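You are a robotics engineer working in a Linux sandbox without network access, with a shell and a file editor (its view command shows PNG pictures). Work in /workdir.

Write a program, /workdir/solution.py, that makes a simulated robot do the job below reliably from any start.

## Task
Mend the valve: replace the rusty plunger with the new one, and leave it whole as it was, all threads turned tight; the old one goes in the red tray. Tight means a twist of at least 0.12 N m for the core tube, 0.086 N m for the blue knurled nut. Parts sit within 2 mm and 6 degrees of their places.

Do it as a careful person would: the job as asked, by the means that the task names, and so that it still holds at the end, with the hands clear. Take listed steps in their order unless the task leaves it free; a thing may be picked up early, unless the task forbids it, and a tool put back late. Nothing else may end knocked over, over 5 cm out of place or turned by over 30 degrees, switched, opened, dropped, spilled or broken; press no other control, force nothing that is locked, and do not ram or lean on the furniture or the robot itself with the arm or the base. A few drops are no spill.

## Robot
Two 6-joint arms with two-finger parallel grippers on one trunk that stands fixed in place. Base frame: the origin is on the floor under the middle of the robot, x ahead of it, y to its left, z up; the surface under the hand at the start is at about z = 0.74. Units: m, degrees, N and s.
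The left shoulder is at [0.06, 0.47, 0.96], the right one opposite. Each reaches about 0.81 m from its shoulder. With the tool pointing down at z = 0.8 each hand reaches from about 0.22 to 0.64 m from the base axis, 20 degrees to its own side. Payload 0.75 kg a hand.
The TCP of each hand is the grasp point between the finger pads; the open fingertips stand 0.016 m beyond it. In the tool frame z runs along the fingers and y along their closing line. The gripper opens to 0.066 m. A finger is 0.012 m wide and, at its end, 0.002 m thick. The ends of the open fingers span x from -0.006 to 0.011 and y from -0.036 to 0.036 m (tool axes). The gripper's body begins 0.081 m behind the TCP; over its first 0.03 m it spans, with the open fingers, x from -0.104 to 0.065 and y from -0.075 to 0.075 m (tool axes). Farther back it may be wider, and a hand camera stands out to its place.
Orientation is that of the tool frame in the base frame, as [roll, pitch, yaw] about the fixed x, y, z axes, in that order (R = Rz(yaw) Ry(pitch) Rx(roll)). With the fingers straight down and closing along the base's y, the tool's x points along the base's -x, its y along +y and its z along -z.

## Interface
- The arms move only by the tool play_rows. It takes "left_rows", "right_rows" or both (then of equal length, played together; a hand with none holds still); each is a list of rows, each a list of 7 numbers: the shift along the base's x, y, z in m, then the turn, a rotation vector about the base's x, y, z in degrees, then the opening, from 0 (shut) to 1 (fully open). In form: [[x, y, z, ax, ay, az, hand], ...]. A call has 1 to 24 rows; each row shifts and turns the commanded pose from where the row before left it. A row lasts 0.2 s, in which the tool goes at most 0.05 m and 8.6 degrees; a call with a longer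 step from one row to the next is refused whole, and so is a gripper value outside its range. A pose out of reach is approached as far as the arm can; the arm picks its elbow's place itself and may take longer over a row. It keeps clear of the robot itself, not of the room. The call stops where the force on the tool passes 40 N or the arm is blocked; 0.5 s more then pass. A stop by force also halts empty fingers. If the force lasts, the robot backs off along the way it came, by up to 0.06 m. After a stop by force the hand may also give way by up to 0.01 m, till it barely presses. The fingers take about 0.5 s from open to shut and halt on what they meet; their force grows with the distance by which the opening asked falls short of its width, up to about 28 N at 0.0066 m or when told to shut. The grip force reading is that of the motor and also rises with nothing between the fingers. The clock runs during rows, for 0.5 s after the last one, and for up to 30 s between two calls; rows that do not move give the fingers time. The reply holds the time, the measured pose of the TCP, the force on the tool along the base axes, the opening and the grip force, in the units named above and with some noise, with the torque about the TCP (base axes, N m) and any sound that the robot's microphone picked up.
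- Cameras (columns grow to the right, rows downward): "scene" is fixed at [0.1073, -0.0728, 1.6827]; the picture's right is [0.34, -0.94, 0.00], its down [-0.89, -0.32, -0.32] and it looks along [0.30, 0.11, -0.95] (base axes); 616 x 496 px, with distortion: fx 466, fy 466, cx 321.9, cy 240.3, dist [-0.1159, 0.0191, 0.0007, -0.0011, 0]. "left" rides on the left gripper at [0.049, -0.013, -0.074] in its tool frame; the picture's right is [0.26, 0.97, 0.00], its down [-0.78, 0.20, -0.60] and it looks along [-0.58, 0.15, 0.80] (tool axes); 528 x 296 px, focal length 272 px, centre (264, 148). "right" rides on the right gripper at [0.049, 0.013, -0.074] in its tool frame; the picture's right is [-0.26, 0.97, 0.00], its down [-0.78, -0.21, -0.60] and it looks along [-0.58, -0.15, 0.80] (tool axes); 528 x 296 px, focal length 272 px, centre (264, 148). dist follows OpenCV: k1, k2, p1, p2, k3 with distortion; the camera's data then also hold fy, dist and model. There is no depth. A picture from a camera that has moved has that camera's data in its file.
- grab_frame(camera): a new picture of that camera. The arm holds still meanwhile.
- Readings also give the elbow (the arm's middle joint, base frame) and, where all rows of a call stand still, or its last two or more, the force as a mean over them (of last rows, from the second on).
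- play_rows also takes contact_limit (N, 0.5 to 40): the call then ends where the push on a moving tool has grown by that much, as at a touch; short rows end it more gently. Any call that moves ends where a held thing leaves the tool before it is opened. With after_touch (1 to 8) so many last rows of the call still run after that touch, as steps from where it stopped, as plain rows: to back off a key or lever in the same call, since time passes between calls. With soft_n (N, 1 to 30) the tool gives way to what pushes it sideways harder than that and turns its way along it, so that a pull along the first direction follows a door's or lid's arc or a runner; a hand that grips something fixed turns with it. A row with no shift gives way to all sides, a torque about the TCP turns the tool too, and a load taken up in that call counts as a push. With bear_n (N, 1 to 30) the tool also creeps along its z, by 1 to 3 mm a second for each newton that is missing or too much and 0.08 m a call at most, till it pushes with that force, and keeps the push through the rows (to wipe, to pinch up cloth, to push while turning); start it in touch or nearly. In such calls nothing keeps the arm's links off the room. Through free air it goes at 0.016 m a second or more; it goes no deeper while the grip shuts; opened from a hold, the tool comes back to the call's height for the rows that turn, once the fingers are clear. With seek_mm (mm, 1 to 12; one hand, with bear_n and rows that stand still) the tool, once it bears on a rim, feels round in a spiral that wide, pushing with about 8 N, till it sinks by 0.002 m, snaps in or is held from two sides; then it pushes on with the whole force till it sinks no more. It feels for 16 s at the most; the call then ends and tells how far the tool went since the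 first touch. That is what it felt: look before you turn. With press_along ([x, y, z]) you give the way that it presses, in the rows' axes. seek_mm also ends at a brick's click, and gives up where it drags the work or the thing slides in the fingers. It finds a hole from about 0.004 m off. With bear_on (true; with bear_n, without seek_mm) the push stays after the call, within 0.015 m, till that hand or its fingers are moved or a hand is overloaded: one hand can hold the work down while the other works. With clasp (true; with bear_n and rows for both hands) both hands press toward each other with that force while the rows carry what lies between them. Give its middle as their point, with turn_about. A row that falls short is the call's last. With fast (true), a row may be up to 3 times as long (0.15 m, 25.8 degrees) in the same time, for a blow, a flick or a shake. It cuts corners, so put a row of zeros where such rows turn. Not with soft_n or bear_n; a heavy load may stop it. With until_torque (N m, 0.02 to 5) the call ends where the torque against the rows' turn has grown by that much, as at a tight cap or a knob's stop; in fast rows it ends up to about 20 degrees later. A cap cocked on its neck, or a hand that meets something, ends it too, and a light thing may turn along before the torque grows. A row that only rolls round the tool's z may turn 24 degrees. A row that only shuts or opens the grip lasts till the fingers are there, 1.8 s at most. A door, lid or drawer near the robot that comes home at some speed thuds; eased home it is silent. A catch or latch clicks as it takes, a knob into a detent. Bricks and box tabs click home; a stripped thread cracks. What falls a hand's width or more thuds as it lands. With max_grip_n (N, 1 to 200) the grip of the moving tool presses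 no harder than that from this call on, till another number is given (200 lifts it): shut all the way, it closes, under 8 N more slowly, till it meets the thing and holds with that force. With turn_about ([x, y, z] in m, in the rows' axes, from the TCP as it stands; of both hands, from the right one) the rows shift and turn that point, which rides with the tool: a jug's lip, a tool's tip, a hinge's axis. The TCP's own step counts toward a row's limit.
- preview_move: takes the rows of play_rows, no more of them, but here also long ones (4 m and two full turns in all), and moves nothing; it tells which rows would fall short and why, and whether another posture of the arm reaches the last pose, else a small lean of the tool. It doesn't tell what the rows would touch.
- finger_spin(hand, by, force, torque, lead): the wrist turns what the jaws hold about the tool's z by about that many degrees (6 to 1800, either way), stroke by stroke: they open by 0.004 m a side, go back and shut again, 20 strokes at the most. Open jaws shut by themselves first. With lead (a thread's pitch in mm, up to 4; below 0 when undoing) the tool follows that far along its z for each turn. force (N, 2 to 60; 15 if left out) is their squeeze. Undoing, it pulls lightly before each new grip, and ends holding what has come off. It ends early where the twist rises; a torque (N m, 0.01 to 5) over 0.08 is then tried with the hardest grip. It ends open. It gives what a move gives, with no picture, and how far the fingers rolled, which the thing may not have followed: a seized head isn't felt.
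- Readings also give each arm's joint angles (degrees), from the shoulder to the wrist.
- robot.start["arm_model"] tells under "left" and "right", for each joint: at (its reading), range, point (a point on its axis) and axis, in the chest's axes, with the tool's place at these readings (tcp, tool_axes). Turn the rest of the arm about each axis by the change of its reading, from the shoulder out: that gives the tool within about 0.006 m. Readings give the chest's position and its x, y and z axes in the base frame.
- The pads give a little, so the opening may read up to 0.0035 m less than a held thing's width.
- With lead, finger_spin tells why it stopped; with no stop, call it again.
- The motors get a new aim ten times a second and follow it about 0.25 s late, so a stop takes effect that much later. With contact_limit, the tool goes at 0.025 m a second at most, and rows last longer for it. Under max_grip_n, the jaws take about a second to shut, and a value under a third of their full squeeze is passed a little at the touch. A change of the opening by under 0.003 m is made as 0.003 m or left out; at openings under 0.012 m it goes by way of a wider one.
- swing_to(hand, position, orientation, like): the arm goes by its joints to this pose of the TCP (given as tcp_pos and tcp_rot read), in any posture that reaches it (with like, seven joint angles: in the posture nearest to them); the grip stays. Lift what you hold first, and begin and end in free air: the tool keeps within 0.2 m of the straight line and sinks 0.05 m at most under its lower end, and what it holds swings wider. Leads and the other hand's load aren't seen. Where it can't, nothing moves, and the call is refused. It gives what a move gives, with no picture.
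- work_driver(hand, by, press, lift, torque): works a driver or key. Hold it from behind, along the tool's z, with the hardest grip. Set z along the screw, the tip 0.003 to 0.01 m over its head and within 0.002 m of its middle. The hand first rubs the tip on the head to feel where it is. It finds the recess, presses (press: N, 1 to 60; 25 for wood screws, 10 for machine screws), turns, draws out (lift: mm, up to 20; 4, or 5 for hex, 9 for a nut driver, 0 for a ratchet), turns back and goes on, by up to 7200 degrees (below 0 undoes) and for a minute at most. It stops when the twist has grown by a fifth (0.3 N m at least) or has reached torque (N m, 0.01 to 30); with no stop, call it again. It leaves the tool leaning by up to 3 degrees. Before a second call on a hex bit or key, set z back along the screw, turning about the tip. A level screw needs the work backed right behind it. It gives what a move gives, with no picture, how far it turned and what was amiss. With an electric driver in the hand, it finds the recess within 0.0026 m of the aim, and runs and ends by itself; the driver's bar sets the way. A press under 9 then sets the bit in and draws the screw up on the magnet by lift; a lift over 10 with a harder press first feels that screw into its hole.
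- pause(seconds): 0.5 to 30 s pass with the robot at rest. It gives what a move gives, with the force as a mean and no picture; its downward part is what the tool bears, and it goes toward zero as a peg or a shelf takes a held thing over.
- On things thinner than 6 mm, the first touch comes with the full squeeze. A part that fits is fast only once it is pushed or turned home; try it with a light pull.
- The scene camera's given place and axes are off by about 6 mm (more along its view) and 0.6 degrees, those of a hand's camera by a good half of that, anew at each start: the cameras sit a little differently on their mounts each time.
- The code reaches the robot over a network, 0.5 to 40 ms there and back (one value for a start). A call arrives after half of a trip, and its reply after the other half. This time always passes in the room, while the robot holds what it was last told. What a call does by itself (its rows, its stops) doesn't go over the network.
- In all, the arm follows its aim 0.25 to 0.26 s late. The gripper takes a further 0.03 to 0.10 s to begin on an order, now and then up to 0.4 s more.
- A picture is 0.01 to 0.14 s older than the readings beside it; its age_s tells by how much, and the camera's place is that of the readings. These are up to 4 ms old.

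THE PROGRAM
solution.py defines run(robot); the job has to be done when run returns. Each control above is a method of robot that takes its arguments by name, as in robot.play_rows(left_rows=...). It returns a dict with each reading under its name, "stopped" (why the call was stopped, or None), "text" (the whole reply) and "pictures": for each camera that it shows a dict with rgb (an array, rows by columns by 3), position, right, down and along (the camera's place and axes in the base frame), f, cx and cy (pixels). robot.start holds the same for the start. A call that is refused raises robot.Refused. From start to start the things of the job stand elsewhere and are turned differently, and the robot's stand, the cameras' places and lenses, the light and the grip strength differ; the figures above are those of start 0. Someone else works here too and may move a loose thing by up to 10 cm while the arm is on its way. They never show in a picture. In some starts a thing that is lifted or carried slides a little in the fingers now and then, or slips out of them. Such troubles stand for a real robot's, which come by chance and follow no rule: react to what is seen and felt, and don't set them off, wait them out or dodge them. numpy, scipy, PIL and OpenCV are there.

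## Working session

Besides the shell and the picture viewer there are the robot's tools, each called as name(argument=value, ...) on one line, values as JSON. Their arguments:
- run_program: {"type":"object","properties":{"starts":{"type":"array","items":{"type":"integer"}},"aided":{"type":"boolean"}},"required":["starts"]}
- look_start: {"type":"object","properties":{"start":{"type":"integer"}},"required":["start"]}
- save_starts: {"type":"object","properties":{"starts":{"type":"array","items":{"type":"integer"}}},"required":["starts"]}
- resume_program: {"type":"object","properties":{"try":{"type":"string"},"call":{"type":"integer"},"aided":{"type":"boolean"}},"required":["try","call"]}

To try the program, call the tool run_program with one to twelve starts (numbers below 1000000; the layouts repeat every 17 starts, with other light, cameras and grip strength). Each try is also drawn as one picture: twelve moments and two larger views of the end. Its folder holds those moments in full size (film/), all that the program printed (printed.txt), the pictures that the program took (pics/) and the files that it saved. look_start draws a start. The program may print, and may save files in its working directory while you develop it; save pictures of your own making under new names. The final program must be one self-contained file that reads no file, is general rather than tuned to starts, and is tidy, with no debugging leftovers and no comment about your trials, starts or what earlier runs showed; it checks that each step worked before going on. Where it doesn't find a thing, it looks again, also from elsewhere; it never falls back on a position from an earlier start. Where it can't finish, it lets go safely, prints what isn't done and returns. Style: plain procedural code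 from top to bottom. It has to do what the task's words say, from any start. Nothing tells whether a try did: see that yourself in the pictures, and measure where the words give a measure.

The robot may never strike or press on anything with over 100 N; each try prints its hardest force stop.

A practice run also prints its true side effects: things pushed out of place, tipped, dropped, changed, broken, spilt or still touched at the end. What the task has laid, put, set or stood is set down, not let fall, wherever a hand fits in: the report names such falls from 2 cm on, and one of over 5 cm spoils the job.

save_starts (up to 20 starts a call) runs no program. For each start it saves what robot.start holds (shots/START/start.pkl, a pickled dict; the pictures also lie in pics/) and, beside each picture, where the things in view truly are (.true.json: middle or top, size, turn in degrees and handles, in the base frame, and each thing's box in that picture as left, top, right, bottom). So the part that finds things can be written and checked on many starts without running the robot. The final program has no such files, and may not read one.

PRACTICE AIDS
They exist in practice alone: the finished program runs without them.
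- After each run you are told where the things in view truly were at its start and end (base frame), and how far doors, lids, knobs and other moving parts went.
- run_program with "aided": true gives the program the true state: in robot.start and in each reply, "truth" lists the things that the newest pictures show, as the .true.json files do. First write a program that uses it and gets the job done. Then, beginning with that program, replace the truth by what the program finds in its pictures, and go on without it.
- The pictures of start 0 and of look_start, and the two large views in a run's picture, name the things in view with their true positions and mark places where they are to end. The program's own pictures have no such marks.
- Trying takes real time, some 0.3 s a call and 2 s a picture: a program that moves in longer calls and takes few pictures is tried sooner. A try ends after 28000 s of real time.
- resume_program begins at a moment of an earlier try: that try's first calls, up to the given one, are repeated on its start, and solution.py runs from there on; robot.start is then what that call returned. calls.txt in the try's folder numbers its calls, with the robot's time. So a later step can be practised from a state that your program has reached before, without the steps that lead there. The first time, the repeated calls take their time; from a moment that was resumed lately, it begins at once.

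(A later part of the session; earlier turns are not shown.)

```bash
cd /workdir && cat src/30*.py src/40*.py
```

```text
# ---------------------------------------------------------------- the arms

JOINTS = [0, 1, 3, 4, 5, 6]
FULL_OPENING = 0.066
WRIST = 0.2  # from the TCP back to where the wrist's axes meet
REACH = 0.587  # from the shoulder to the wrist, with the elbow well bent
FULL_REACH = 0.591  # and with it as straight as it can be while the hand is still steady
STICKING = np.array([0.33, 0.62, 0.55, 0.12, 0.15, 0.25]) * DEG  # how far friction lets each joint trail its aim
SAG = np.array([0, -0.9, -0.65, 0, 0, 0]) * DEG  # and how far the arm's weight does


def new_arm(robot, hand):
    start = robot.start
    model = start["arm_model"][hand]
    chest = pose(start["chest position"], np.array(start["chest axes"]).T)
    arm = SimpleNamespace(
        robot=robot, hand=hand, zero=np.radians(model["at"])[JOINTS], limits=np.radians(model["range"])[JOINTS],
        axes=unit(np.array(model["axis"])[JOINTS] @ chest[:3, :3].T),
        points=place(chest, np.array(model["point"])[JOINTS]),
        rest=chest @ pose(model["tcp"], Rotation.from_matrix(np.array(model["tool_axes"]).T).as_matrix()),
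        errors=np.zeros(6), grip=1.0, fingers_mount=None)
    note(arm, start)
    arm.aim = arm.joints + SAG
    arm.mount = arm.given_mount = inverse(arm.read) @ camera_pose(start["pictures"][hand])
    return arm


def forward(arm, joints):
    """The tool's pose at joint angles, and its rates of shift and turn with each joint."""
    frame, axes, points = np.eye(4), [], []
    for axis, point, angle in zip(arm.axes, arm.points, joints - arm.zero):
        axes.append(frame[:3, :3] @ axis)
        points.append(place(frame, point))
        turn = cv2.Rodrigues(axis * angle)[0]
        frame = frame @ pose(point - turn @ point, turn)
    tool = frame @ arm.rest
    return tool, np.r_[np.cross(axes, tool[:3, 3] - np.array(points)).T, np.array(axes).T]


def backward(arm, tool, joints):
    """Joint angles near the given ones that bring the tool to a pose, and by how far they miss it."""
    weight = np.array([1, 1, 1, 0.2, 0.2, 0.2])
    for _ in range(40):
        there, rates = forward(arm, joints)
        miss, rates = step_between(there, tool) * weight, rates * weight[:, None]
        if np.linalg.norm(miss) < 1e-5:
            break
        step = np.linalg.solve(rates.T @ rates + (1e-6 + 0.1 * miss @ miss) * np.eye(6), rates.T @ miss)
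        joints = np.clip(joints + step, *arm.limits.T)
    return joints, np.linalg.norm(miss)


def true_tool(arm, joints, read, errors):
    return forward(arm, joints + errors)[0] @ inverse(forward(arm, joints)[0]) @ read


def note(arm, reply):
    """Take in the readings of a reply."""
    hand = arm.hand
    turn = Rotation.from_euler("xyz", reply[hand + "_tcp_rot"], degrees=True).as_matrix()
    arm.reply, arm.read = reply, pose(reply[hand + "_tcp_pos"], turn)
    arm.joints = backward(arm, arm.read, np.radians(reply[hand + "_joint angles"])[JOINTS])[0]
    arm.tool = true_tool(arm, arm.joints, arm.read, arm.errors)
    arm.opening = reply[hand + "_opening"]
    return reply


def drive(arm, aims, still=1, turn_limit=8.5 * DEG, **options):
    """Take the motors' aim through a list of joint angles, then let the arm come to rest."""
    poses = [forward(arm, joints)[0] for joints in [arm.aim, *aims]]
    steps = []
    for step in (step_between(*pair) for pair in zip(poses, poses[1:])):
        parts = int(max(np.linalg.norm(step[:3]) / 0.045, np.linalg.norm(step[3:]) / turn_limit)) + 1
        steps += [step / parts] * parts
    steps += [np.zeros(6)] * still
    rows = [[*step[:3], *np.degrees(step[3:]), arm.grip] for step in steps]
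    for first in range(0, len(rows), 24):
        reply = note(arm, arm.robot.play_rows(**{arm.hand + "_rows": rows[first:first + 24]}, **options))
        if reply["stopped"]:
            arm.aim = arm.joints
            raise Setback(reply["stopped"])
    arm.aim = [arm.aim, *aims][-1]
    return reply


def lag(arm):
    """How far each joint's aim is ahead of it, beyond what the arm's weight asks."""
    return arm.aim - SAG - arm.joints


def learn_aim(arm):
    """The robot doesn't tell the motors' aim, whose place drifts. In free air it can't lead the joints by much."""
    rates = np.linalg.inv(forward(arm, arm.aim)[1]) * np.repeat([3 * MM, 0.07 * DEG], 3)
    most = np.maximum(STICKING, 0.22 * DEG)
    gain = rates @ rates.T @ np.linalg.inv(rates @ rates.T + np.diag(most ** 2))
    for _ in range(6):
        arm.aim = arm.aim - gain @ (lag(arm) - np.clip(lag(arm), -most, most))


def led(ahead, change):
    """The lead that gets joints over their friction when they are to move by a change."""
    way = np.sign(change)
    return ahead + way * np.clip(0.85 * STICKING - way * ahead, 0, 3 * abs(change))


def nudge(arm, aim):
    """Make a small change of aim. The robot ignores such a change unless it comes with a larger one: a twist."""
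    return drive(arm, [aim + np.eye(6)[5] * 6 * DEG * np.sign(-aim[5] or 1), aim])


def stretch(arm, tool):
    """How far the wrist is from the shoulder."""
    return np.linalg.norm(place(tool, -Z * WRIST) - arm.points[1])


def in_reach(arm, tool, point=np.zeros(3), reach=REACH):
    """The pose, leaned outward about a point of the tool just so far that the wrist is within reach."""
    pivot = place(tool, point)
    axis = np.cross(level(heading(pivot - arm.points[1])), Z)
    leans = np.arange(0, 50, 0.1)[:, None] * DEG
    wrists = pivot + Rotation.from_rotvec(axis * leans).apply(place(tool, -Z * WRIST) - pivot)
    enough = np.r_[np.linalg.norm(wrists[:-1] - arm.points[1], axis=1) <= reach, True]
    return pose(pivot, axis * leans[enough.argmax()]) @ pose(-pivot) @ tool


def posture(arm, tool):
    """The joint angles that give a true pose of the tool, and by how far they miss it."""
    joints = arm.joints + arm.errors
    for _ in range(2):
        sideways = forward(arm, joints)[0][:3, :3].T @ tool[:3, 0]
        joints[5] = wrapped(joints[5] - heading(sideways))
        joints, miss = backward(arm, tool, joints)
    return joints, miss


def move(arm, tool, speed=0.03, still=1, free=True):
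    """Go straight to a true pose of the tool, through free air or not; the speed is the way for each row."""
    joints, ahead, aims = arm.joints + arm.errors, lag(arm), []
    first, spin = joints[5], posture(arm, tool)[0][5] - joints[5]
    unspun = tool @ pose(turn=Z * spin)
    step = step_between(arm.tool, unspun)
    count = int(max(np.linalg.norm(step[:3]) / speed, (np.linalg.norm(step[3:]) + abs(spin)) / (6 * DEG))) + 1
    for share in np.arange(1, count + 1) / count:
        before, waypoint = joints, in_reach(arm, nudged(arm.tool, step * share), reach=FULL_REACH + 2 * MM)
        joints = backward(arm, waypoint, np.r_[joints[:5], first])[0]
        joints[5] = first + spin * share
        ahead = led(ahead, joints - before)
        aims.append(joints - arm.errors + SAG + ahead)
    small = np.linalg.norm(step[:3]) < 3 * MM and count == 1
    if small:
        nudge(arm, aims[0])
    else:
        drive(arm, aims, still)
    if free:
        learn_aim(arm)


def wrist_swing(arm, tool, point, sideways=True):
    """The change of the wrist's joints alone, which hardly stick, that sets the heading and a point of the tool right."""
    rates = forward(arm, arm.joints + arm.errors)[1][:, 3:]
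    lever = arm.tool[:3, :3] @ point
    across = (rates[:3] + np.cross(rates[3:].T, lever).T)[:2]
    miss = np.r_[(place(tool, point) - place(arm.tool, point))[:2] * sideways, 0.2 * step_between(arm.tool, tool)[5]]
    return np.r_[0, 0, 0, np.linalg.lstsq(np.r_[across, 0.2 * rates[5:]], miss, rcond=0.05)[0]]


def settle(arm, tool, point=np.zeros(3), within=0.5 * MM, height=1.0 * MM, tries=14):
    """Move to a pose and correct until a point of the tool is at its place."""
    for _ in range(tries):
        miss = place(tool, point) - place(arm.tool, point)
        sideways, turn = np.linalg.norm(miss[:2]), np.linalg.norm(step_between(arm.tool, tool)[3:])
        if sideways > 4 * MM or turn > 1.5 * DEG:
            move(arm, tool)
        elif abs(miss[2]) > height:
            change = np.eye(6)[1] * miss[2] / forward(arm, arm.joints)[1][2, 1]  # the shoulder alone
            nudge(arm, arm.joints + SAG + led(lag(arm), change) + change + wrist_swing(arm, tool, point))
            learn_aim(arm)
        elif sideways > within:
            nudge(arm, arm.aim + wrist_swing(arm, tool, point))
        else:
            return True
    return False


def force(arm):
    """The force on the tool, friction included."""
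    return np.array(arm.reply[arm.hand + "_contact_force"])


def creep(arm, tool, point, rise, went, steer=True):
    """Go a small step up or down, while the wrist keeps a point of the tool in line with its place at a pose.

    Takes how far the joints went in the step before, and gives how far in this one.
    """
    joints, pivot = arm.joints + arm.errors, place(arm.tool, point)
    alongside = in_reach(arm, shifted(tool, Z * (pivot - place(tool, point))), point, FULL_REACH)
    tilt = step_between(arm.tool, alongside)[3:] * [1, 1, 0]
    righting = unit(tilt) * np.clip(np.linalg.norm(tilt) - 0.8 * DEG, 0, 0.4 * DEG)
    change = backward(arm, pose(pivot + Z * rise, righting) @ pose(-pivot) @ arm.tool, joints)[0] - joints
    ahead = np.where(went * change > 0.3 * change ** 2, lag(arm), led(lag(arm), change))  # no lead once under way
    ahead[3:] = np.clip(lag(arm)[3:], -0.4 * DEG, 0.4 * DEG)  # the wrist gives way to a bore
    nudge(arm, arm.joints + SAG + ahead + change + 0.8 * wrist_swing(arm, tool, point, steer))
    return arm.joints + arm.errors - joints


def lower(arm, tool, point=np.zeros(3), careful=0.0, guided=0.0, press=4.0):
    """Lower the tool to a pose, a point of it kept over its place, until it is there or something bears it.

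    From `careful` above the pose it goes in fine steps; from `guided` above it, a bore steers it and may rub.
    Gives how far above the pose it has stopped.
    """
    free, borne, went = [], 0, np.zeros(6)
    for _ in range(70):
        *aside, gap = place(arm.tool, point) - place(tool, point)
        if gap < 0.5 * MM or borne >= 2 or free and np.linalg.norm(force(arm)) > 20:
            break
        drop = np.clip((gap - careful) / 2, 1.2 * MM, 6 * MM) if gap > guided else np.clip(gap / 4, 1.2 * MM, 3 * MM)
        if np.linalg.norm(aside) > 0.9 * MM and guided < gap < careful + 3 * MM and not borne:
            drop *= 0.3
        went = creep(arm, tool, point, -min(gap, drop), went, gap > guided)
        if gap > careful or len(free) < 2:
            free.append(force(arm))
        bearing = force(arm)[2] - min(np.median(free[-5:], axis=0)[2], free[0][2] + 3)
        borne = borne + 1 if bearing > press * (1.6 if gap < guided else 1) else 0
    return gap


def draw_up(arm, start, point, height):
    """Raise the tool to a height over a pose, a point of it kept over its place."""
    went = np.zeros(6)
    for _ in range(int(height / MM)):
        if arm.tool[2, 3] < start[2, 3] + height:
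            went = creep(arm, start, point, 3 * MM, went)


def roll(arm, angle, rise=0.0, rate=20 * DEG, **options):
    """Turn the last joint alone, anticlockwise as seen from above, while the tool rises."""
    count = int(abs(angle) / rate) + 1
    risen = backward(arm, shifted(forward(arm, arm.aim)[0], Z * rise), arm.aim)[0] - arm.aim
    return drive(arm, [arm.aim + (risen + np.eye(6)[5] * angle) * k / count for k in range(1, count + 1)],
                 turn_limit=23 * DEG, **options)


def set_jaws(arm, width, **options):
    arm.grip = float(np.clip(width / FULL_OPENING, 0, 1))
    return drive(arm, [], 2, **options)


def let_go(arm, width):
    """Take the strain off the arm, so that it stays where it is, and open the jaws."""
    nudge(arm, arm.joints + SAG)
    set_jaws(arm, width)


def pointing(position, yaw, lean=0.0):
    """A tool pose with the camera looking along the yaw and the fingers leaning that way from straight down."""
    return pose(position, Z * yaw) @ pose(turn=Y * (np.pi - lean))


# ---------------------------------------------------------------- the hand cameras

def camera_pose(picture):
    axes = np.c_[picture["right"], picture["down"], picture["along"]]
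    return pose(picture["position"], Rotation.from_matrix(axes).as_matrix())


def fingers(opening):
    return [finger(1, opening), finger(-1, opening)]


def placed(arm, view):
    """Put a view's camera where it truly was, by all that is known of the arm."""
    view.tool = true_tool(arm, view.joints, view.read, arm.errors)
    view.camera = view.tool @ arm.mount
    view.blockers = view.fingers = moved(fingers(view.opening), view.tool)
    return view


def look(arm):
    """A picture from the hand's camera."""
    picture = arm.robot.grab_frame(camera=arm.hand)["pictures"][arm.hand]
    arm.read = camera_pose(picture) @ inverse(arm.given_mount)
    arm.joints = backward(arm, arm.read, arm.joints)[0]
    arm.tool = true_tool(arm, arm.joints, arm.read, arm.errors)
    return placed(arm, SimpleNamespace(
        image=picture["rgb"].astype(np.float32), focal=picture["f"], maps=None, colours=None, glint=None,
        centre=np.array([picture["cx"], picture["cy"]]) - 0.5, joints=arm.joints, read=arm.read, opening=arm.opening))


def eyeing(arm, point, yaw, distance):
    """A pose within reach from which the camera sees a point between the fingertips."""
    tool = pointing([0, 0, 0], yaw)
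    seen = place(arm.mount, unit(np.array([0, -0.13, 1])) * distance)
    return in_reach(arm, shifted(tool, point - place(tool, seen)), seen)


def find_mount(arm, view):
    """Find how the camera sits on the hand from the outline of the open fingers."""
    local = SimpleNamespace(**{**vars(view), "camera": arm.mount, "blockers": []})
    model = fingers(arm.opening)
    guesses = search(local, model, [pose(arm.mount[:3, 2] * depth) for depth in np.arange(-14, 15, 2) * MM], 45)
    found = fit([local], model, guesses[0][1], [4 * MM] * 3 + [0.3 * DEG] * 3, 3)
    if found.score > 0.65:
        arm.mount = arm.fingers_mount = inverse(found.pose) @ arm.mount
        placed(arm, view)


def sighting(view, found):
    """Where a picture showed the valve, in the camera's own frame, and how surely."""
    turn = np.kron(np.eye(2), view.camera[:3, :3])
    spread = 0.3 * np.linalg.inv(found.information + np.eye(6)) + np.diag([0.15 * MM] * 3 + [0.06 * DEG] * 3) ** 2
    return SimpleNamespace(view=view, valve=inverse(view.camera) @ found.pose,
                           weight=np.linalg.inv(np.linalg.cholesky(turn.T @ spread @ turn)))


def calibrate(arm, sightings, valve):
    """Work out the errors of the joints and of the camera's mount from sightings of the valve. Gives its pose."""
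    prior = np.r_[[1 * DEG] * 3, [2.5 * DEG] * 3, [0.3 * MM] * 3, [0.25 * DEG] * 3, 0.05, 0.05, 2 * MM, 0.2]

    def unpack(values):
        errors, mount, (x, y, z, yaw) = np.split(values * prior, [6, 12])
        there = pose([valve[0, 3] + x, valve[1, 3] + y, TABLE + z], Z * (heading(valve[:3, 0]) + yaw))
        return errors, nudged(pose(), mount) @ arm.fingers_mount, there

    def misses(values):
        errors, mount, there = unpack(values)
        rows = []
        for seen in sightings:
            camera = true_tool(arm, seen.view.joints, seen.view.read, errors) @ mount
            rows.append(seen.weight @ step_between(seen.valve, inverse(camera) @ there))
        rows = np.concatenate(rows)
        return np.r_[values, rows / (1 + rows ** 2 / 16) ** 0.25]

    first = np.r_[arm.errors / prior[:6], np.zeros(10)]
    arm.errors, arm.mount, valve = unpack(least_squares(misses, first, xtol=1e-3, ftol=1e-4).x)
    note(arm, arm.reply)
    return valve
# ---------------------------------------------------------------- what is known of the bench

CELL = 5 * MM


def new_thing(name, solids, colour, **more):
    """A loose thing.

    `colour` tells its pixels by their redness, blueness and lightness against the table's. `period` is the turn about
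    its axis after which it looks the same again, and `rests` are the turns, in degrees, with which it can lie still.
    """
    corners = np.concatenate([solid.corners for solid in solids] + [np.zeros((1, 3))])
    thing = SimpleNamespace(name=name, solids=solids, colour=colour, corners=corners, height=corners[:, 2].max(),
                            period=0, rests=[0 * X], seat=None, seated=False, pose=None, last_seen=None)
    vars(thing).update(more)
    return thing


def new_part(name, solids, colour, seat, entry, guided, slack, width, tip, **more):
    """A part of the valve.

    In mm: the height of its seat; how far above that it first meets the valve, from where a bore guides it, and from
    where it finds its own way; its width between the fingers, and how high up the fingertips take it.
    """
    usual = dict(seat=pose(Z * seat * MM), entry=entry * MM, guided=guided * MM, slack=slack * MM, width=width * MM,
                 tip=tip * MM, rests=[0 * X, 90 * Y], squeeze=200, thread=None, spin=0.0, seated=True, fitted=False)
    return new_thing(name, solids, colour, **{**usual, **more})


def new_thread(length, width, tip, twist):
    """In mm: its length, and the width and height of the grip that turns it. The twist to reach, in N m."""
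    return SimpleNamespace(length=length * MM, width=width * MM, tip=tip * MM, twist=twist, out=0.0, idle=[0.08])


def new_job(robot):
    def reddish(red, blue, light):
        return (red > 0.18) & (blue < 0)

    def steel(red, blue, light):
        return (red < 0.22) & (abs(blue) < 0.2)

    job = SimpleNamespace(
        arm=new_arm(robot, "left"), valve=None, held=None, hold=None,
        nut=new_part("nut", NUT, lambda red, blue, light: blue > 0.1, 113.5, 10.5, 0, 11.3, 28, 3,
                     rests=[0 * X, 90 * Y, 180 * Y], thread=new_thread(9, 28, 3.3, 0.14)),
        coil=new_part("coil", COIL, lambda red, blue, light: light < -0.4, 74, 50, 35, 16, 38.5, 9,
                      period=360 * DEG, rests=[0 * X, -90 * Y, 180 * Y, 90 * X, -90 * X]),
        tube=new_part("core tube", TUBE, lambda red, blue, light: blue < 0.15, 56, 41, 21, 10, 17.6, 28,
                      period=60 * DEG, rests=[0 * X, 103.6 * Y], thread=new_thread(4.3, 36, 9, 0.3)),
        spring=new_part("spring", SPRING, reddish, 80, 8, 4, 4, 12.1, 4.5, squeeze=10),
        old=new_part("rusty plunger", PLUNGER, reddish, 42, 16, 10, 7, 13.9, 24),
        new=new_part("new plunger", PLUNGER, steel, 42, 16, 10, 7, 13.9, 24, seated=False,
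                     rests=[0 * X, 90 * Y, 180 * Y]),
        tray=new_thing("red tray", TRAY, lambda red, blue, light: red > 0.3, period=180 * DEG),
        holder=new_thing("plunger holder", HOLDER, steel, period=90 * DEG))
    job.things = [job.nut, job.coil, job.tube, job.spring, job.old, job.new, job.tray, job.holder]
    return job


def table(job):
    return job.valve[2, 3]


def middle(thing, frame):
    return place(frame, Z * thing.height / 2)


def upright(frame):
    return frame[2, 2] > 0.94


def outward(job, point):
    """The heading from the shoulder to a point."""
    return heading(point - job.arm.points[1])


def seat_of(thing, valve):
    """Where a part sits in a valve, as far as it is turned and screwed on."""
    out = np.clip(thing.thread.out, 0, thing.thread.length) if thing.thread else 0
    return valve @ thing.seat @ pose(Z * out, Z * thing.spin)


def whereabouts(job, thing):
    return seat_of(thing, job.valve) if thing.seated else thing.pose


def standing_about(job, but=None):
    """The solids of the valve's body and of all things that rest at known places, but one."""
    things = [thing for thing in job.things if thing is not but and whereabouts(job, thing) is not None]
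    return moved(BODY, job.valve) + [solid for thing in things for solid in moved(thing.solids, whereabouts(job, thing))]


def view_for(job, thing, view):
    """The view, with all that may hide the thing as its blockers."""
    view.blockers, view.glint = view.fingers + standing_about(job, thing), None
    if job.held is not None and job.held is not thing:
        view.blockers += moved(job.held.solids, view.tool @ job.hold)
    return view


def distance_to(solids, points):
    """At least how far points are from the nearest of some solids; inside one, below zero."""
    return np.min([(points @ solid.planes[:, :3].T + solid.planes[:, 3]).max(-1) for solid in solids], axis=0)


def within(frame, point, half_size):
    """Whether a point is over a rectangle, in mm, round a thing's middle."""
    return frame is not None and np.all(abs(place(inverse(frame), point)[:2]) < np.array(half_size) * MM)


def floor_under(job, point):
    """The height of what a thing would rest on there: the valve's plate, the tray, the holder or the table."""
    if within(job.valve, point, [70, 40]):
        return table(job) + 7.5 * MM
    return table(job) + 4 * MM * (within(job.tray.pose, point, [47, 35]) or within(job.holder.pose, point, [24, 24]))


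def table_like(job, colour):
    """Where colours are the table's; in shadow it is darker and greener."""
    red, blue, light = np.moveaxis(colour[..., :3] - job.table_colour, -1, 0)
    return (red < 0.04) & (red > -0.18) & (abs(blue) < 0.06) & (light > -0.9)


def map_table(job, views):
    """Work out from the views which cells round the valve are bare table."""
    steps = np.arange(-0.45, 0.45, CELL)
    job.cells = job.valve[:3, 3] + np.stack(np.meshgrid(steps, steps, [0], indexing="ij"), -1)[:, :, 0]
    near = np.linalg.norm(job.cells - job.valve[:3, 3], axis=2) < 0.15
    seen, shown = [], []
    for view in views:
        pixels = project(view, job.cells)
        covered = silhouette(view, view_for(job, None, view).blockers, 3).astype(np.float32)
        seen.append(in_picture(view, pixels) & (sample(covered, pixels) == 0))
        shown.append(sample(colours(view), pixels))
    seen, shown = np.array(seen), np.array(shown)
    job.table_colour = np.median(shown[seen & near], axis=0)[:3]
    bare = (seen & table_like(job, shown)).sum(0) > 0.35 * seen.sum(0)
    bare |= distance_to(standing_about(job), job.cells + Z * 4 * MM) < 10 * MM
    labels = cv2.connectedComponents(cv2.morphologyEx(bare.astype(np.uint8), cv2.MORPH_OPEN, np.ones((7, 7))))[1]
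    job.bare = labels == np.bincount(labels[near & (labels > 0)]).argmax()
    clutter = ~job.bare & (job.cells[..., 0] > PLATFORM.corners[:, 0].max() + 0.03)
    job.into_clutter = spread_from(clutter) - spread_from(~clutter)


def spread_from(mask):
    """How far each cell of a mask is from its edge."""
    return cv2.distanceTransform(mask.astype(np.uint8), cv2.DIST_L2, 5) * CELL


def at_cells(job, values, points):
    index = np.round((points[..., :2] - job.cells[0, 0, :2]) / CELL).astype(int).clip(0, len(values) - 1)
    return values[index[..., 0], index[..., 1]]


def hand_points(opening):
    """Points on the outside of the fingers, the gripper's body and the wrist, in the tool's frame."""
    points = [[x, side * (opening / 2 / MM + y), 16 - up] for side in (1, -1) for up in (0, 6, 14, 25, 38, 52, 70)
              for x in (-1.4 - 0.35 * up, 8.6 + 0.2 * up) for y in (0, 2 + 0.4 * up)]
    points += [[x, y, z] for x in np.linspace(-104, 65, 9) for y in np.linspace(-75, 75, 7) for z in (-81, -111)]
    points += [[*corner, z] for corner in polygon(90, 8) for z in (-150, -190, -230)]
    return np.array(points) * MM


def crowding(job, tool, local, but=None):
    """How badly points of the hand lack room at a pose: 0 with ample room, 1 where one touches something.

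    Whatever isn't bare table is taken as a hill that rises steeply from its edge.
    """
    points, wanted = place(tool, local), 4 * MM + 0.25 * (16 * MM - local[:, 2]).clip(0, 0.1)
    height = points[:, 2] - table(job)
    hill = np.maximum(np.maximum(height - 0.02, 0) / 2.5 - at_cells(job, job.into_clutter, points), height - 0.3)
    room = np.minimum(distance_to(standing_about(job, but) + [PLATFORM], points), hill)
    return max(np.max(1 - np.minimum(room, 3 * height) / wanted), 0)


def awkwardness(job, tool, local, but=None, wrist=0.0):
    """The cost of a pose of the hand; over 4 it is out of the question. `wrist` is the last joint's preferred angle."""
    arm = job.arm
    joints, miss = posture(arm, tool)
    to_limits = np.minimum(joints - arm.limits[:, 0], arm.limits[:, 1] - joints)[[0, 1, 3, 4, 5]].min()
    return (4 * crowding(job, tool, local, but) ** 2 + 200 * (max(stretch(arm, tool) - REACH, 0) + miss)
            + 20 * max(10 * DEG - to_limits, 0) + 8 * max(30 * DEG - joints[4], 0) + 0.3 * abs(joints[5] - wrist))


def free_spots(job):
    """Places on the table with room for a part and the hand, the best first and well apart."""
    from_valve = np.linalg.norm(job.cells - job.valve[:3, 3], axis=2)
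    from_shoulder = np.linalg.norm((job.cells - job.arm.points[1])[..., :2], axis=2)
    room = np.min([spread_from(job.bare) - 0.01, distance_to(standing_about(job), job.cells + Z * 4 * MM) - 0.01,
                   from_valve - 0.085, job.cells[..., 0] - PLATFORM.corners[:, 0].max() - 0.04,
                   0.6 - from_shoulder, from_shoulder - 0.22], axis=0)
    merit, spots = np.minimum(room, 0.05) + 0.3 * np.minimum(spread_from(job.bare), 0.1) - 0.1 * from_valve, []
    for _ in range(6):
        spots.append(job.cells[np.unravel_index(merit.argmax(), merit.shape)])
        merit[np.linalg.norm(job.cells - spots[-1], axis=2) < 0.05] = -1
    return spots


# ---------------------------------------------------------------- getting about

def load_points(job):
    """Points on the outside of the hand and of what it holds."""
    if job.held is None:
        return hand_points(FULL_OPENING)
    return np.r_[hand_points(job.arm.opening), place(job.hold, job.held.corners)]


def above(job, tool, height):
    """The pose, raised if need be till the hand and its load are at a height."""
    return shifted(tool, Z * max(height - place(tool, load_points(job))[:, 2].min(), 0))


def aloft(job, tool):
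    """The pose, raised till the hand and its load pass over everything."""
    tops = [solid.corners[:, 2].max() for solid in standing_about(job)]
    return above(job, tool, max(table(job) + 0.07, *tops) + 0.018)


def travel(job, tool):
    """Go up, across and down to a pose."""
    for stop in (aloft(job, job.arm.tool), aloft(job, tool), tool):
        if np.linalg.norm(step_between(job.arm.tool, stop)) > 3 * MM:
            move(job.arm, stop)


def view_from(job, tool):
    """A view from a pose, with empty fingers wide open."""
    if job.held is None and job.arm.grip < 1:
        travel(job, aloft(job, job.arm.tool))
        set_jaws(job.arm, FULL_OPENING)
    travel(job, tool)
    return look(job.arm)


def viewpoints(job, point, distance, count, but=None):
    """Poses with room for the hand from which the camera sees a point, from well different sides."""
    arm, yaws = job.arm, np.arange(-150, 151, 30) * DEG
    tools = [eyeing(arm, point, outward(job, point) + yaw, distance) for yaw in yaws]
    costs = np.array([awkwardness(job, tool, load_points(job)) + 2 * hidden(
        point[None], (tool @ arm.mount)[:3, 3], standing_about(job, but), 0)[0] for tool in tools])
    chosen = []
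    while len(chosen) < count and costs.min() < 4:
        chosen.append(costs.argmin())
        costs += 1.5 * np.exp(-(wrapped(yaws - yaws[chosen[-1]]) / (60 * DEG)) ** 2)
        costs[chosen[-1]] = np.inf
    return [tools[k] for k in sorted(chosen)]


def vantage(job, tool, point, but=None):
    """A pose from which the camera sees a point: the given one, drawn back a little if need be, or else another."""
    for back in (0, 0.03, 0.06):
        drawn = in_reach(job.arm, shifted(tool, level(heading(tool[:3, 0])) * back), reach=FULL_REACH)
        camera = drawn @ job.arm.mount
        _, down, along = place(inverse(camera), point)
        if down > -0.47 * along and not hidden(point[None], camera[:3, 3], standing_about(job, but), 0)[0]:
            return drawn
    return (viewpoints(job, point, 0.2, 1, but) + [tool])[0]
```

```bash
cd /workdir && cat src/50*.py
```

```text
# ---------------------------------------------------------------- finding things

ON_FLOOR = [4 * MM, 4 * MM, 0.6 * MM, 0.3 * DEG, 0.3 * DEG, 12 * DEG]
IN_VALVE = [0.4 * MM, 0.4 * MM, 1.5 * MM, 0.5 * DEG, 0.5 * DEG, 5 * DEG]


def unexplained(job, view):
    """The pixels that show neither the table, the valve's plate, the tray nor anything known; and the known ones."""
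    colour = colours(view)
    red, blue, _ = np.moveaxis(colour[..., :3] - job.table_colour, 2, 0)
    known = silhouette(view, [solid for solid in view.blockers if not solid.backdrop], 3)
    known |= silhouette(view, view.fingers, 6)
    backdrops = silhouette(view, [solid for solid in view.blockers if solid.backdrop]).astype(np.uint8)
    known |= cv2.morphologyEx(backdrops, cv2.MORPH_GRADIENT, np.ones((7, 7))) > 0
    plain = table_like(job, colour) & (abs(colour[..., 3]) < 0.11)
    plain = np.where(backdrops, (red > 0.3) & (blue > -0.25 * red), plain)
    plain = np.where(silhouette(view, moved(PLATE, job.valve)), blue > 0.1, plain)
    return ~plain & ~known, known


def sifted(job, thing, view):
    """The view for finding a loose thing, with its pixels that are known, unexplained, and of those like the thing."""
    view.odd, view.known = unexplained(job, view_for(job, thing, view))
    view.alike = view.odd & thing.colour(*np.moveaxis(colours(view)[..., :3] - job.table_colour, 2, 0))
    if thing is job.new:
        view.glint = np.where(view.known, 0.5, view.alike)
    return view


def grounded(job, thing, turn, point):
    """The pose in which a thing, turned so, rests with its middle over a point."""
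    floor = table(job) if thing.seat is None else floor_under(job, point)
    return shifted(turn, np.r_[(point - middle(thing, turn))[:2], floor - place(turn, thing.corners)[:, 2].min()])


def attitudes(thing):
    """For each way in which a thing can rest, its poses with all headings that look different."""
    rests = [pose(turn=rest * DEG) for rest in thing.rests]
    periods = [max(thing.period, 0.1) if abs(rest[2, 2]) > 0.9 else 2 * np.pi for rest in rests]
    return [[pose(turn=Z * yaw) @ rest for yaw in np.arange(0, period, 15 * DEG)]
            for rest, period in zip(rests, periods)]


def either_way(thing, frame):
    """The pose and, if the thing lies, the pose with its ends the other way round."""
    turned = pose(middle(thing, frame), Z * np.pi) @ pose(-middle(thing, frame)) @ frame
    return [frame] if abs(frame[2, 2]) > 0.9 else [frame, turned]


def stands_out(thing, frame, views):
    """How well a thing's outline at a pose is filled with its colour and set off from what is round it (up to 1)."""
    solids, sums = moved(thing.solids, frame), np.zeros(4)
    for view in views:
        inside = silhouette(view, solids) & ~view.known
        ring = silhouette(view, solids, 9) & ~silhouette(view, solids, 4) & ~view.known
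        sums += [view.alike[inside].sum(), inside.sum(), view.odd[ring].sum(), ring.sum()]
    return sums[0] / (sums[1] + 60) - sums[2] / (sums[3] + 1)


def leads(job, thing, views):
    """Poses at which the views seem to show a thing, the likeliest first."""
    views, size = [sifted(job, thing, view) for view in views], np.ptp(thing.corners, axis=0)
    near_table, results = spread_from(~job.bare) < max(size) / 2 + 0.015, []
    for view in views:
        for area, pixel in patches(view.alike, 7):
            point = on_plane(view, pixel, table(job) + min(size) / 2)
            scale = view.focal / np.linalg.norm(point - view.camera[:3, 3])
            share = area / scale ** 2 / np.prod(np.sort(size)[1:])
            if not (0.08 < share < 2.2 and scale > 600 and at_cells(job, near_table, point)):
                continue
            for turns in attitudes(thing):
                guesses = [grounded(job, thing, turn, point) for turn in turns]
                frame = match(view, thing.solids, guesses, int((max(size) / 3 + 0.01) * scale), ON_FLOOR).pose
                centre = middle(thing, frame)
                height = middle(thing, grounded(job, thing, frame, centre))[2]
                frame = shifted(frame, on_plane(view, project(view, centre), height) - centre)
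                found = max((fit(views, thing.solids, guess, ON_FLOOR, 3) for guess in either_way(thing, frame)),
                            key=lambda found: found.score)
                found.merit = found.score * stands_out(thing, found.pose, views)
                if thing is job.nut and found.pose[2, 2] < -0.9:  # only a faint ring tells its underside from its top
                    found.merit *= 1.15
                if distance_to(standing_about(job, thing), middle(thing, found.pose)) > 3 * MM:
                    results.append(found)
    distinct = []
    for found in sorted(results, key=lambda found: -found.merit):
        if all(np.linalg.norm(middle(thing, found.pose) - middle(thing, other.pose)) > 0.03 for other in distinct):
            distinct.append(found)
    return distinct


def seen_at(job, thing, view, frame, reach):
    """The pose of a thing if the view shows it within some pixels of where it is expected, else None."""
    found = match(sifted(job, thing, view), thing.solids, [frame], reach, ON_FLOOR)
    found.merit = found.score * stands_out(thing, found.pose, [view])
    return found.pose if convincing(found) else None


def convincing(found):
    return found.score > 0.3 and found.merit > 0.1


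def examine(job, thing, point):
    """Look closely at a point from several sides. Gives whether the thing is there."""
    views = [view_from(job, tool) for tool in viewpoints(job, point, 0.19, 3)]
    for found in leads(job, thing, views)[:1]:
        if convincing(found):
            thing.pose = thing.last_seen = found.pose
            return True
    return False


def recognise(job, thing, views):
    """Follow up the likeliest leads of some views. Gives whether the thing was found."""
    return any(lead.merit > 0.06 and examine(job, thing, middle(thing, lead.pose))
               for lead in leads(job, thing, views)[:2])


def hunt(job, thing):
    """Search for a thing where it was last seen, then round the valve, then farther out. Gives whether it was found."""
    centre = job.valve[:3, 3]
    ring = [centre + level(angle) * 0.22 for angle in np.arange(0, 360, 60) * DEG]
    places = [] if thing.last_seen is None else [np.r_[thing.last_seen[:2, 3], table(job)]]
    return any(recognise(job, thing, [view_from(job, tool) for tool in viewpoints(job, point, 0.3, 4)])
               for point in places + [centre] + [point for point in ring if at_cells(job, job.bare, point)])


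def valve_model(job):
    """The valve with the coil and nut if they are on it, without the coil's connector."""
    parts = ((job.coil, COIL[:1]), (job.nut, NUT if job.nut.thread.out < 0.5 * MM else []))
    return BODY + [solid for part, solids in parts if part.seated for solid in stacked(solids, seat_of(part, pose()))]


def valve_view(job, view):
    """The view, with all that may hide the valve as its blockers."""
    blockers = view_for(job, None, view).blockers
    view.blockers = view.fingers + blockers[len(view.fingers) + len(BODY):]
    return view


def valve_in(job, view):
    """The valve's pose as this view shows it, which takes out what is left of the arm's errors hereabouts."""
    found = fit([valve_view(job, view)], valve_model(job), job.valve, [1.5 * MM] * 2 + [0.4 * MM] + [0.15 * DEG] * 3)
    return found.pose if found.score > 0.4 else job.valve


def match_seated(job, part, view, valve):
    """Fit a part at its seat, turned any way, and note how it is turned. Gives whether it is there."""
    seat = seat_of(part, valve)
    guesses = [seat @ pose(turn=Z * spin) for spin in np.arange(0, max(part.period, 0.1), 6 * DEG)]
    found = match(view_for(job, part, view), part.solids, guesses, 1, IN_VALVE)
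    there = found.score > 0.42 and np.linalg.norm(found.pose[:3, 3] - seat[:3, 3]) < 3 * MM
    if there:
        part.spin = heading((inverse(valve @ part.seat) @ found.pose)[:3, 0])
    return there


def in_valve(job, part):
    """Look whether a part sits in the valve."""
    for tool in viewpoints(job, middle(part, seat_of(part, job.valve)), 0.16, 2, part):
        view = view_from(job, tool)
        if match_seated(job, part, view, valve_in(job, view)):
            return True
    return False


def lose(thing, frame):
    thing.pose, thing.seated, thing.fitted, thing.last_seen = None, False, False, frame


def confirm(job, part):
    if not in_valve(job, part):
        lose(part, seat_of(part, job.valve))
        raise Setback(f"the {part.name} isn't in its place")


def locate(job, thing):
    """Find a thing whose place isn't known. A part that was last seen over the valve may have dropped back in."""
    if whereabouts(job, thing) is None:
        over_valve = thing.last_seen is not None and within(job.valve, thing.last_seen[:3, 3], [25, 25])
        if thing.seat is not None and over_valve and in_valve(job, thing):
            thing.seated = True
        elif not hunt(job, thing):
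            if thing is job.spring and job.tube.pose is not None:  # it may have come up inside the core tube
                thing.last_seen = job.tube.pose
                shift(job, job.tube)
            raise Setback(f"the {thing.name} is nowhere to be seen")


# ---------------------------------------------------------------- the first look round

def spot_valve(job, view):
    """The best fit of the valve to the brass-coloured patches of a view, or None."""
    red, blue, light = np.moveaxis(colours(view)[..., :3], 2, 0)
    fits = []
    for _, pixel in patches((red - blue > 0.35) & (red < 0.4) & (blue < -0.2) & (light > np.log(60)), 7)[:4]:
        there = on_plane(view, pixel, TABLE + 0.04) - Z * 0.04
        guesses = [pose(there, Z * yaw) for yaw in np.arange(0, 180, 10) * DEG]
        fits.append(match(view, valve_model(job), guesses, 22, [0.02] * 3 + [0.08] * 3))
    return max((found for found in fits if found.count > 100), key=lambda found: found.score, default=None)


def study_valve(job, guess):
    """Look at the valve from all round, and calibrate the arm on it. Gives the views, or None if it isn't there."""
    arm, views, sightings = job.arm, [], []
    job.valve = pose([*guess[:2, 3], TABLE], Z * heading(guess[:3, 0]))
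    for yaw, distance in ((0, 0.33), (0, 0.25), (60, 0.21), (110, 0.2), (-55, 0.19), (-105, 0.2), (5, 0.17)):
        centre = job.valve[:3, 3] + Z * 0.06
        views.append(view_from(job, eyeing(arm, centre, outward(job, centre) + yaw * DEG, distance)))
        guesses = [job.valve @ pose(turn=Z * turn * DEG) for turn in (-4, 0, 4)]
        found = match(views[-1], valve_model(job), guesses, 40, [0.01] * 3 + [0.06] * 3, False)
        if found.score > 0.46 and found.count > 150:
            sightings.append(sighting(views[-1], found))
            job.valve = calibrate(arm, sightings, job.valve)
        elif len(views) - len(sightings) > min(len(sightings), 2):
            return None
    return [placed(arm, view) for view in views]


def find_valve(job):
    """Scan the table from high up till the valve is found. Gives views of it."""
    arm = job.arm
    for bearing, radius in ((-45, 0.36), (-20, 0.36), (-70, 0.36), (-35, 0.28), (-55, 0.45), (5, 0.33)):
        move(arm, pointing([*(arm.points[1] + level(bearing * DEG) * radius)[:2], TABLE + 0.32], bearing * DEG))
        view = look(arm)
        if arm.fingers_mount is None:
            find_mount(arm, view)
        found = spot_valve(job, view)
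        if arm.fingers_mount is not None and found is not None and found.score > 0.42:
            views = study_valve(job, found.pose)
            if views is not None:
                return views
    raise Setback("the valve is nowhere to be seen")


def survey(job):
    """Find the valve, the way its coil faces, the free table and the things on it."""
    views = find_valve(job)
    seats = [pose(job.coil.seat[:3, 3], Z * quarter * np.pi / 2) for quarter in range(4)]
    views = [view_for(job, job.coil, view) for view in views]
    job.coil.seat = max(seats, key=lambda seat: fit(views, COIL, job.valve @ seat, [0.5 * MM] * 3 + [DEG] * 3).score)
    centre = job.valve[:3, 3] + Z * 0.22
    views += [view_from(job, in_reach(job.arm, pointing(centre, outward(job, centre) + yaw)))
              for yaw in np.arange(-150, 151, 60) * DEG]
    map_table(job, views)
    for thing in (job.tray, job.holder):
        for found in leads(job, thing, views)[:1]:
            if found.merit > 0.25:
                thing.pose = thing.last_seen = found.pose
    map_table(job, views)
    locate(job, job.tray)
    if not recognise(job, job.new, views):
        locate(job, job.new)
    map_table(job, views)
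```

```bash
cd /workdir && cat src/60*.py
```

```text
# ---------------------------------------------------------------- taking and placing

PAD = np.array([3.6, 0, 12.5]) * MM  # the middle of the finger pads near their ends, in the tool's frame
LEANS = [0, 10, -10, 20, -20, 30, -30, 38, -38, 45, -45, 50, -50]  # in degrees
SLIGHT_LEANS = [0, 6, -6]  # enough to help a stretched arm
TIPPING_LEANS = [side * lean for lean in (45, 40, 50, 55, 135, 130, 140, 125) for side in (1, -1)]
WOUND = 160 * DEG  # the last joint's angle at either end of a turning stroke


def holding(part, lean):
    """A part's pose in the tool when the fingers take it with a lean against its axis."""
    pad = PAD * [0, 1, 1] if part.thread and not lean else PAD  # a part that is to be turned goes on the tool's axis
    return pose(pad, Y * (np.pi + lean)) @ pose(-Z * (part.tip + 3.5 * MM + 2.5 * MM * abs(np.sin(lean))))


def jaws_for(width):
    return min(width * 1.25 + 9 * MM, FULL_OPENING)


def all_round(point, turn=np.eye(3)):
    """Poses at a point with every heading."""
    return [pose(point, Z * yaw) @ pose(turn=turn) for yaw in np.arange(0, 360, 15) * DEG]


def resting(job, part, spot, turn):
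    return [grounded(job, part, frame, spot) for frame in all_round(spot, turn)]


def plain_leans(frame):
    """The leans with which a part is taken from above and set down again as it is."""
    tilt = np.degrees(np.arccos(frame[2, 2].clip(-1, 1)))
    return LEANS if upright(frame) else [side * (tilt + lean) for lean in LEANS[:5] for side in (1, -1)]


def sides(job, part, frame):
    """The turns of a part in the hand that bring sides of it between the fingers which they can get at."""
    spins = [pose(turn=Z * spin * DEG) for spin in range(0, 360, 15 if upright(frame) and part is not job.coil else 180)]
    if abs(frame[2, 1]) > 0.9:  # it lies on one of its usual sides, so it is taken by its ends
        centre = pose(Z * part.height / 2)
        return [spin @ centre @ pose(turn=np.array([Y, Z, X])) @ inverse(centre) for spin in spins]
    return spins


def grip_cost(job, part, hold, frame, wrist=0.0):
    """How awkward it is to take or leave a part at a pose with a hold, the fingertips kept just off the table."""
    tool, points = frame @ inverse(hold), hand_points(jaws_for(part.width))
    too_deep = np.clip(table(job) + 2 * MM - place(tool, points)[:, 2].min(), 0, 4 * MM)
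    return awkwardness(job, shifted(tool, Z * too_deep), points, part, wrist)


def best_place(job, part, hold, frames, wrist=0.0, later=()):
    """Of the poses at which a part may be put, the one that best suits its hold and one of some later ones.

    Gives its cost and the pose.
    """
    costs = [max(grip_cost(job, part, hold, frame, wrist),
                 min((grip_cost(job, part, other, frame) for other in later), default=0)) for frame in frames]
    return min(costs), frames[np.argmin(costs)]


def best_hold(job, part, goals, leans, wrist=0.0):
    """The hold that suits both where a part is and where it is to go: its cost and the hold."""
    frame, others, best = whereabouts(job, part), standing_about(job, part), (np.inf, None)

    def cost_of_taking(hold):
        eye = (shifted(frame @ inverse(hold), Z * 0.03) @ job.arm.mount)[:3, 3]
        unseen = hidden(place(frame, Z * part.height * np.c_[[0.5, 0.75, 1]]), eye, others, 0).mean()
        return grip_cost(job, part, hold, frame) + 2 * unseen * (not part.seated)

    for lean in np.array(leans) * DEG:
        leaning = (0.6 + 2 * abs(np.sin(lean))) * (upright(frame) and lean != 0)
        if leaning < best[0] - 0.3:
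            holds = [holding(part, lean) @ side for side in sides(job, part, frame)]
            for cost, hold in sorted(((cost_of_taking(hold), hold) for hold in holds), key=lambda pair: pair[0])[:2]:
                if cost + leaning < best[0]:
                    cost += leaning + best_place(job, part, hold, goals, wrist)[0]
                    best = (cost, hold) if cost < best[0] else best
    return best


def sighted(job, thing, view, reach):
    """The pose in a view of a thing that is to be taken or filled."""
    if thing.seated:
        return seat_of(thing, valve_in(job, view))
    frame = seen_at(job, thing, view, thing.pose, reach)
    if frame is None:
        lose(thing, thing.pose)
        raise Setback(f"the {thing.name} is not where it was")
    thing.pose = thing.last_seen = frame
    return frame


def shut_on(job, part, width):
    """Shut the jaws, and give whether they hold something of a width."""
    set_jaws(job.arm, 0, max_grip_n=part.squeeze)
    set_jaws(job.arm, 0)
    return width - 3.2 * MM < job.arm.opening < width + 1.5 * MM


def lift(job, part, hold, start):
    """Draw a part that the fingers have taken with a hold straight up from where the hand was at the start."""
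    arm, seated = job.arm, part.seated
    lose(part, arm.tool @ hold)
    job.held, job.hold = part, shifted(hold, -Y * middle(part, hold)[1])
    if part.thread:
        part.thread.out = part.thread.length
    if seated:
        draw_up(arm, start, hold[:3, 3], part.entry + 4 * MM)
    else:
        move(arm, shifted(arm.tool, Z * 12 * MM), speed=6 * MM)


def grasp(job, part, hold):
    """Shut the fingers on a part, looking at it on the way down. Gives the hold as it has turned out."""
    arm, frame = job.arm, whereabouts(job, part)
    if not part.seated:
        over = vantage(job, aloft(job, frame @ inverse(hold)), middle(part, frame), part)
        frame = sighted(job, part, view_from(job, over), 15)
    travel(job, aloft(job, frame @ inverse(hold)))
    set_jaws(arm, jaws_for(part.width))
    move(arm, above(job, frame @ inverse(hold), place(frame, part.corners)[:, 2].max() + 10 * MM), still=2)
    frame = sighted(job, part, look(arm), 8)
    tool = above(job, frame @ inverse(hold), place(frame, part.corners)[:, 2].min() + 1.5 * MM)
    tool = in_reach(arm, tool, PAD, FULL_REACH)
    if lower(arm, tool, PAD) > 4 * MM:
        lose(part, frame)
        raise Setback(f"the fingers met something on their way down to the {part.name}")
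    settle(arm, tool, PAD, within=0.8 * MM, height=1.8 * MM, tries=4)
    if not shut_on(job, part, part.width):
        lose(part, frame)
        raise Setback(f"the fingers missed the {part.name}")
    actual = inverse(arm.tool) @ frame
    hold = nudged(hold, step_between(hold, actual) * np.eye(6)[4])  # the pads square the part, but for its lean
    return shifted(hold, middle(part, actual) - middle(part, hold))


def take(job, part, hold):
    hold = grasp(job, part, hold)
    lift(job, part, hold, job.arm.tool)


def check_hold(job, view):
    """Find how the held part sits in the fingers now: it may have slid or swivelled between the pads."""
    part, spread = job.held, [1.2 * MM, 0.3 * MM, 1.2 * MM, 0.2 * DEG, 1.0 * DEG, 0.1 * DEG]
    local = SimpleNamespace(**{**vars(view), "camera": job.arm.mount, "blockers": moved(fingers(view.opening), pose())})
    if part is job.spring:
        local.image, local.maps = filled_red(view.image), None
    down = -view.tool[2, :3]

    def merit(score, hold):
        change = step_between(job.hold, hold)
        slide = middle(part, hold) - middle(part, job.hold)
        return score - 0.3 * np.linalg.norm(change[3:]) - 5 * np.linalg.norm(slide) - 10 * np.linalg.norm(
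            np.cross(slide, down))

    swivelled = [pose(PAD + down * slide, Y * turn) @ pose(-PAD) @ job.hold
                 for turn in np.arange(-40, 41, 8) * DEG for slide in np.arange(-4, 17, 4) * MM]
    guesses = sorted(search(local, part.solids, swivelled, 6), key=lambda guess: -merit(*guess))[:4]
    fits = [fit([local], part.solids, shifted(guess, -Y * middle(part, guess)[1]), spread)
            for guess in [job.hold] + [guess for _, guess in guesses]]
    found = max(fits, key=lambda found: merit(found.score, found.pose))
    if found.score > 0.22:
        job.hold = found.pose
    return found.score > 0.22


def hover(job, frame):
    """Carry the held part to where the camera sees a pose that it is to have, and look how it is held. Gives the view."""
    view = view_from(job, vantage(job, aloft(job, frame @ inverse(job.hold)), middle(job.held, frame)))
    check_hold(job, view)
    return view


def release(job):
    """Open the fingers and take them up clear of the part."""
    arm = job.arm
    let_go(arm, jaws_for(arm.opening))
    job.held = None
    move(arm, shifted(arm.tool, Z * 0.02), speed=7 * MM)


def put_down(job, frame):
    """Lower the held part to a pose until it rests there, let go, and see that it has stayed."""
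    arm, part = job.arm, job.held
    tool = frame @ inverse(job.hold)
    travel(job, shifted(tool, Z * 0.028))
    gap = lower(arm, shifted(tool, -Z * 7 * MM), job.hold[:3, 3], careful=12 * MM, press=3.5)
    if gap > 15 * MM:
        raise Setback(f"the {part.name} met something on its way down")
    part.pose = grounded(job, part, arm.tool @ job.hold, middle(part, arm.tool @ job.hold))
    release(job)
    move(arm, above(job, arm.tool, place(part.pose, part.corners)[:, 2].max() + 10 * MM), still=2)
    sighted(job, part, look(arm), 8)


def is_clear(job, view, spot):
    """Whether a view shows bare table round a spot."""
    odd, _ = unexplained(job, view_for(job, None, view))
    disc = silhouette(view, moved([prism(polygon(56), 0, 1)], pose(spot)))
    return odd[disc].sum() < 0.08 * disc.sum()


def resting_turn(job):
    """The turn with which the held part can be set down: upright, or as near to that as its hold allows."""
    rests = [pose(turn=rest * DEG) for rest in job.held.rests]
    return min(rests, key=lambda rest: max((rest @ inverse(job.hold))[2, 2], -0.5))[:3, :3]


def park(job):
    """Set the held part down on a free spot so that it is handy to take again."""
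    part, turn, choices = job.held, resting_turn(job), []
    if upright(turn):
        later = [holding(part, 0) @ pose(turn=Z * np.arctan2(*job.hold[1, :2]))]
    else:
        lean = (135 if turn[2, 2] < -0.9 else 50) * DEG
        later = [holding(part, way * lean) @ side for way in (1, -1) for side in sides(job, part, turn)]
    for rank, spot in enumerate(free_spots(job)):
        cost, frame = best_place(job, part, job.hold, resting(job, part, spot, turn), later=later)
        choices.append((cost + 0.15 * rank, spot, frame))
    choices.sort(key=lambda choice: choice[0])
    clear = (frame for cost, spot, frame in choices if cost < 5 and is_clear(job, hover(job, frame), spot))
    put_down(job, next(clear, choices[0][2]))


def shift(job, part):
    """Move a part that is awkward to take to a free spot. One that isn't upright is tipped a step toward that.

    To tip it, the hand leans one way as it takes the part and the other way as it sets it down.
    """
    spots, cost = free_spots(job)[:4], np.inf
    if part.pose[2, 2] < -0.9 and not part.period:
        part.pose = best_place(job, part, holding(part, 135 * DEG), all_round(part.pose[:3, 3], part.pose[:3, :3]))[1]
    if not upright(part.pose):
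        turn = part.rests[1] * DEG * (part.pose[2, 2] < -0.9 or abs(part.pose[2, 1]) > 0.9)
        goals = [frame for spot in spots for frame in resting(job, part, spot, turn)]
        cost, hold = best_hold(job, part, goals, TIPPING_LEANS)
    if cost > 5:
        hold = best_hold(job, part, resting(job, part, spots[0], part.pose[:3, :3]), plain_leans(part.pose))[1]
    take(job, part, hold)
    park(job)
    if not examine(job, part, middle(part, part.pose)):
        lose(part, part.pose)
        raise Setback(f"the {part.name} hasn't stayed where it was put")


def fetch(job, part, goals, leans, wrist=0.0):
    """Pick a part up with a hold that suits its goal, shifting it first where that needs it."""
    for shifts in range(5):
        if upright(whereabouts(job, part)):
            cost, hold = best_hold(job, part, goals, leans, wrist)
            if part.seated or grip_cost(job, part, hold, part.pose) < 2.2 or shifts and cost < 6:
                return take(job, part, hold)
        shift(job, part)
    raise Setback(f"the {part.name} can't be taken the right way")


def seats_for(job, part):
    """The poses that a part may have in the valve."""
    seat = job.valve @ part.seat
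    return [seat] if part is job.coil else all_round(seat[:3, 3])


def askew(job):
    """Whether the held part has slid too far out of the hold that it was taken with to be fitted."""
    part, tilt = job.held, np.arccos(-job.hold[2, 2])
    if part.thread:
        return tilt > 5 * DEG or abs(middle(part, job.hold)[0]) > 2.5 * MM
    return tilt > 12 * DEG


def insert(job):
    """Lower the held part into the valve as far as it goes without turning."""
    arm, part = job.arm, job.held
    frame = best_place(job, part, job.hold, seats_for(job, part), WOUND if part.thread else 0)[1]
    seen = check_hold(job, view_from(job, aloft(job, frame @ inverse(job.hold))))
    for aside in [0 * X] + [level(angle) * 1.3 * MM for angle in np.array([0, 180, 90, 270]) * DEG]:
        over = shifted(frame @ inverse(job.hold), Z * (part.entry + 9 * MM))
        move(arm, in_reach(arm, over, reach=FULL_REACH), still=2)
        view = look(arm)
        if not (check_hold(job, view) or seen) or askew(job):
            raise Setback(f"the {part.name} has slid in the fingers")
        there = shifted(valve_in(job, view) @ inverse(job.valve) @ frame, aside)
        bottom = job.hold[:3, 3]
        gap = lower(arm, in_reach(arm, there @ inverse(job.hold), bottom, FULL_REACH), bottom,
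                    careful=part.entry + 2 * MM, guided=part.guided, press=5)
        if gap < part.slack:
            job.held, part.seated, part.spin = None, True, heading((inverse(job.valve @ part.seat) @ frame)[:3, 0])
            return
        draw_up(arm, arm.tool, bottom, part.entry + 4 * MM - gap)
    raise Setback(f"the {part.name} doesn't go in")


def square_coil(job):
    """Turn the coil on the tube to face the way it did at first."""
    coil, seat = job.coil, job.valve @ job.coil.seat
    hold = grasp(job, coil, best_hold(job, coil, [seat], [0])[1])
    there = job.arm.tool @ hold @ pose(turn=-Z * coil.spin)
    settle(job.arm, there @ inverse(hold), within=2 * MM, height=2 * MM, tries=3)
    nudge(job.arm, job.arm.aim + wrist_swing(job.arm, there @ inverse(hold), PAD, sideways=False))
    release(job)
```

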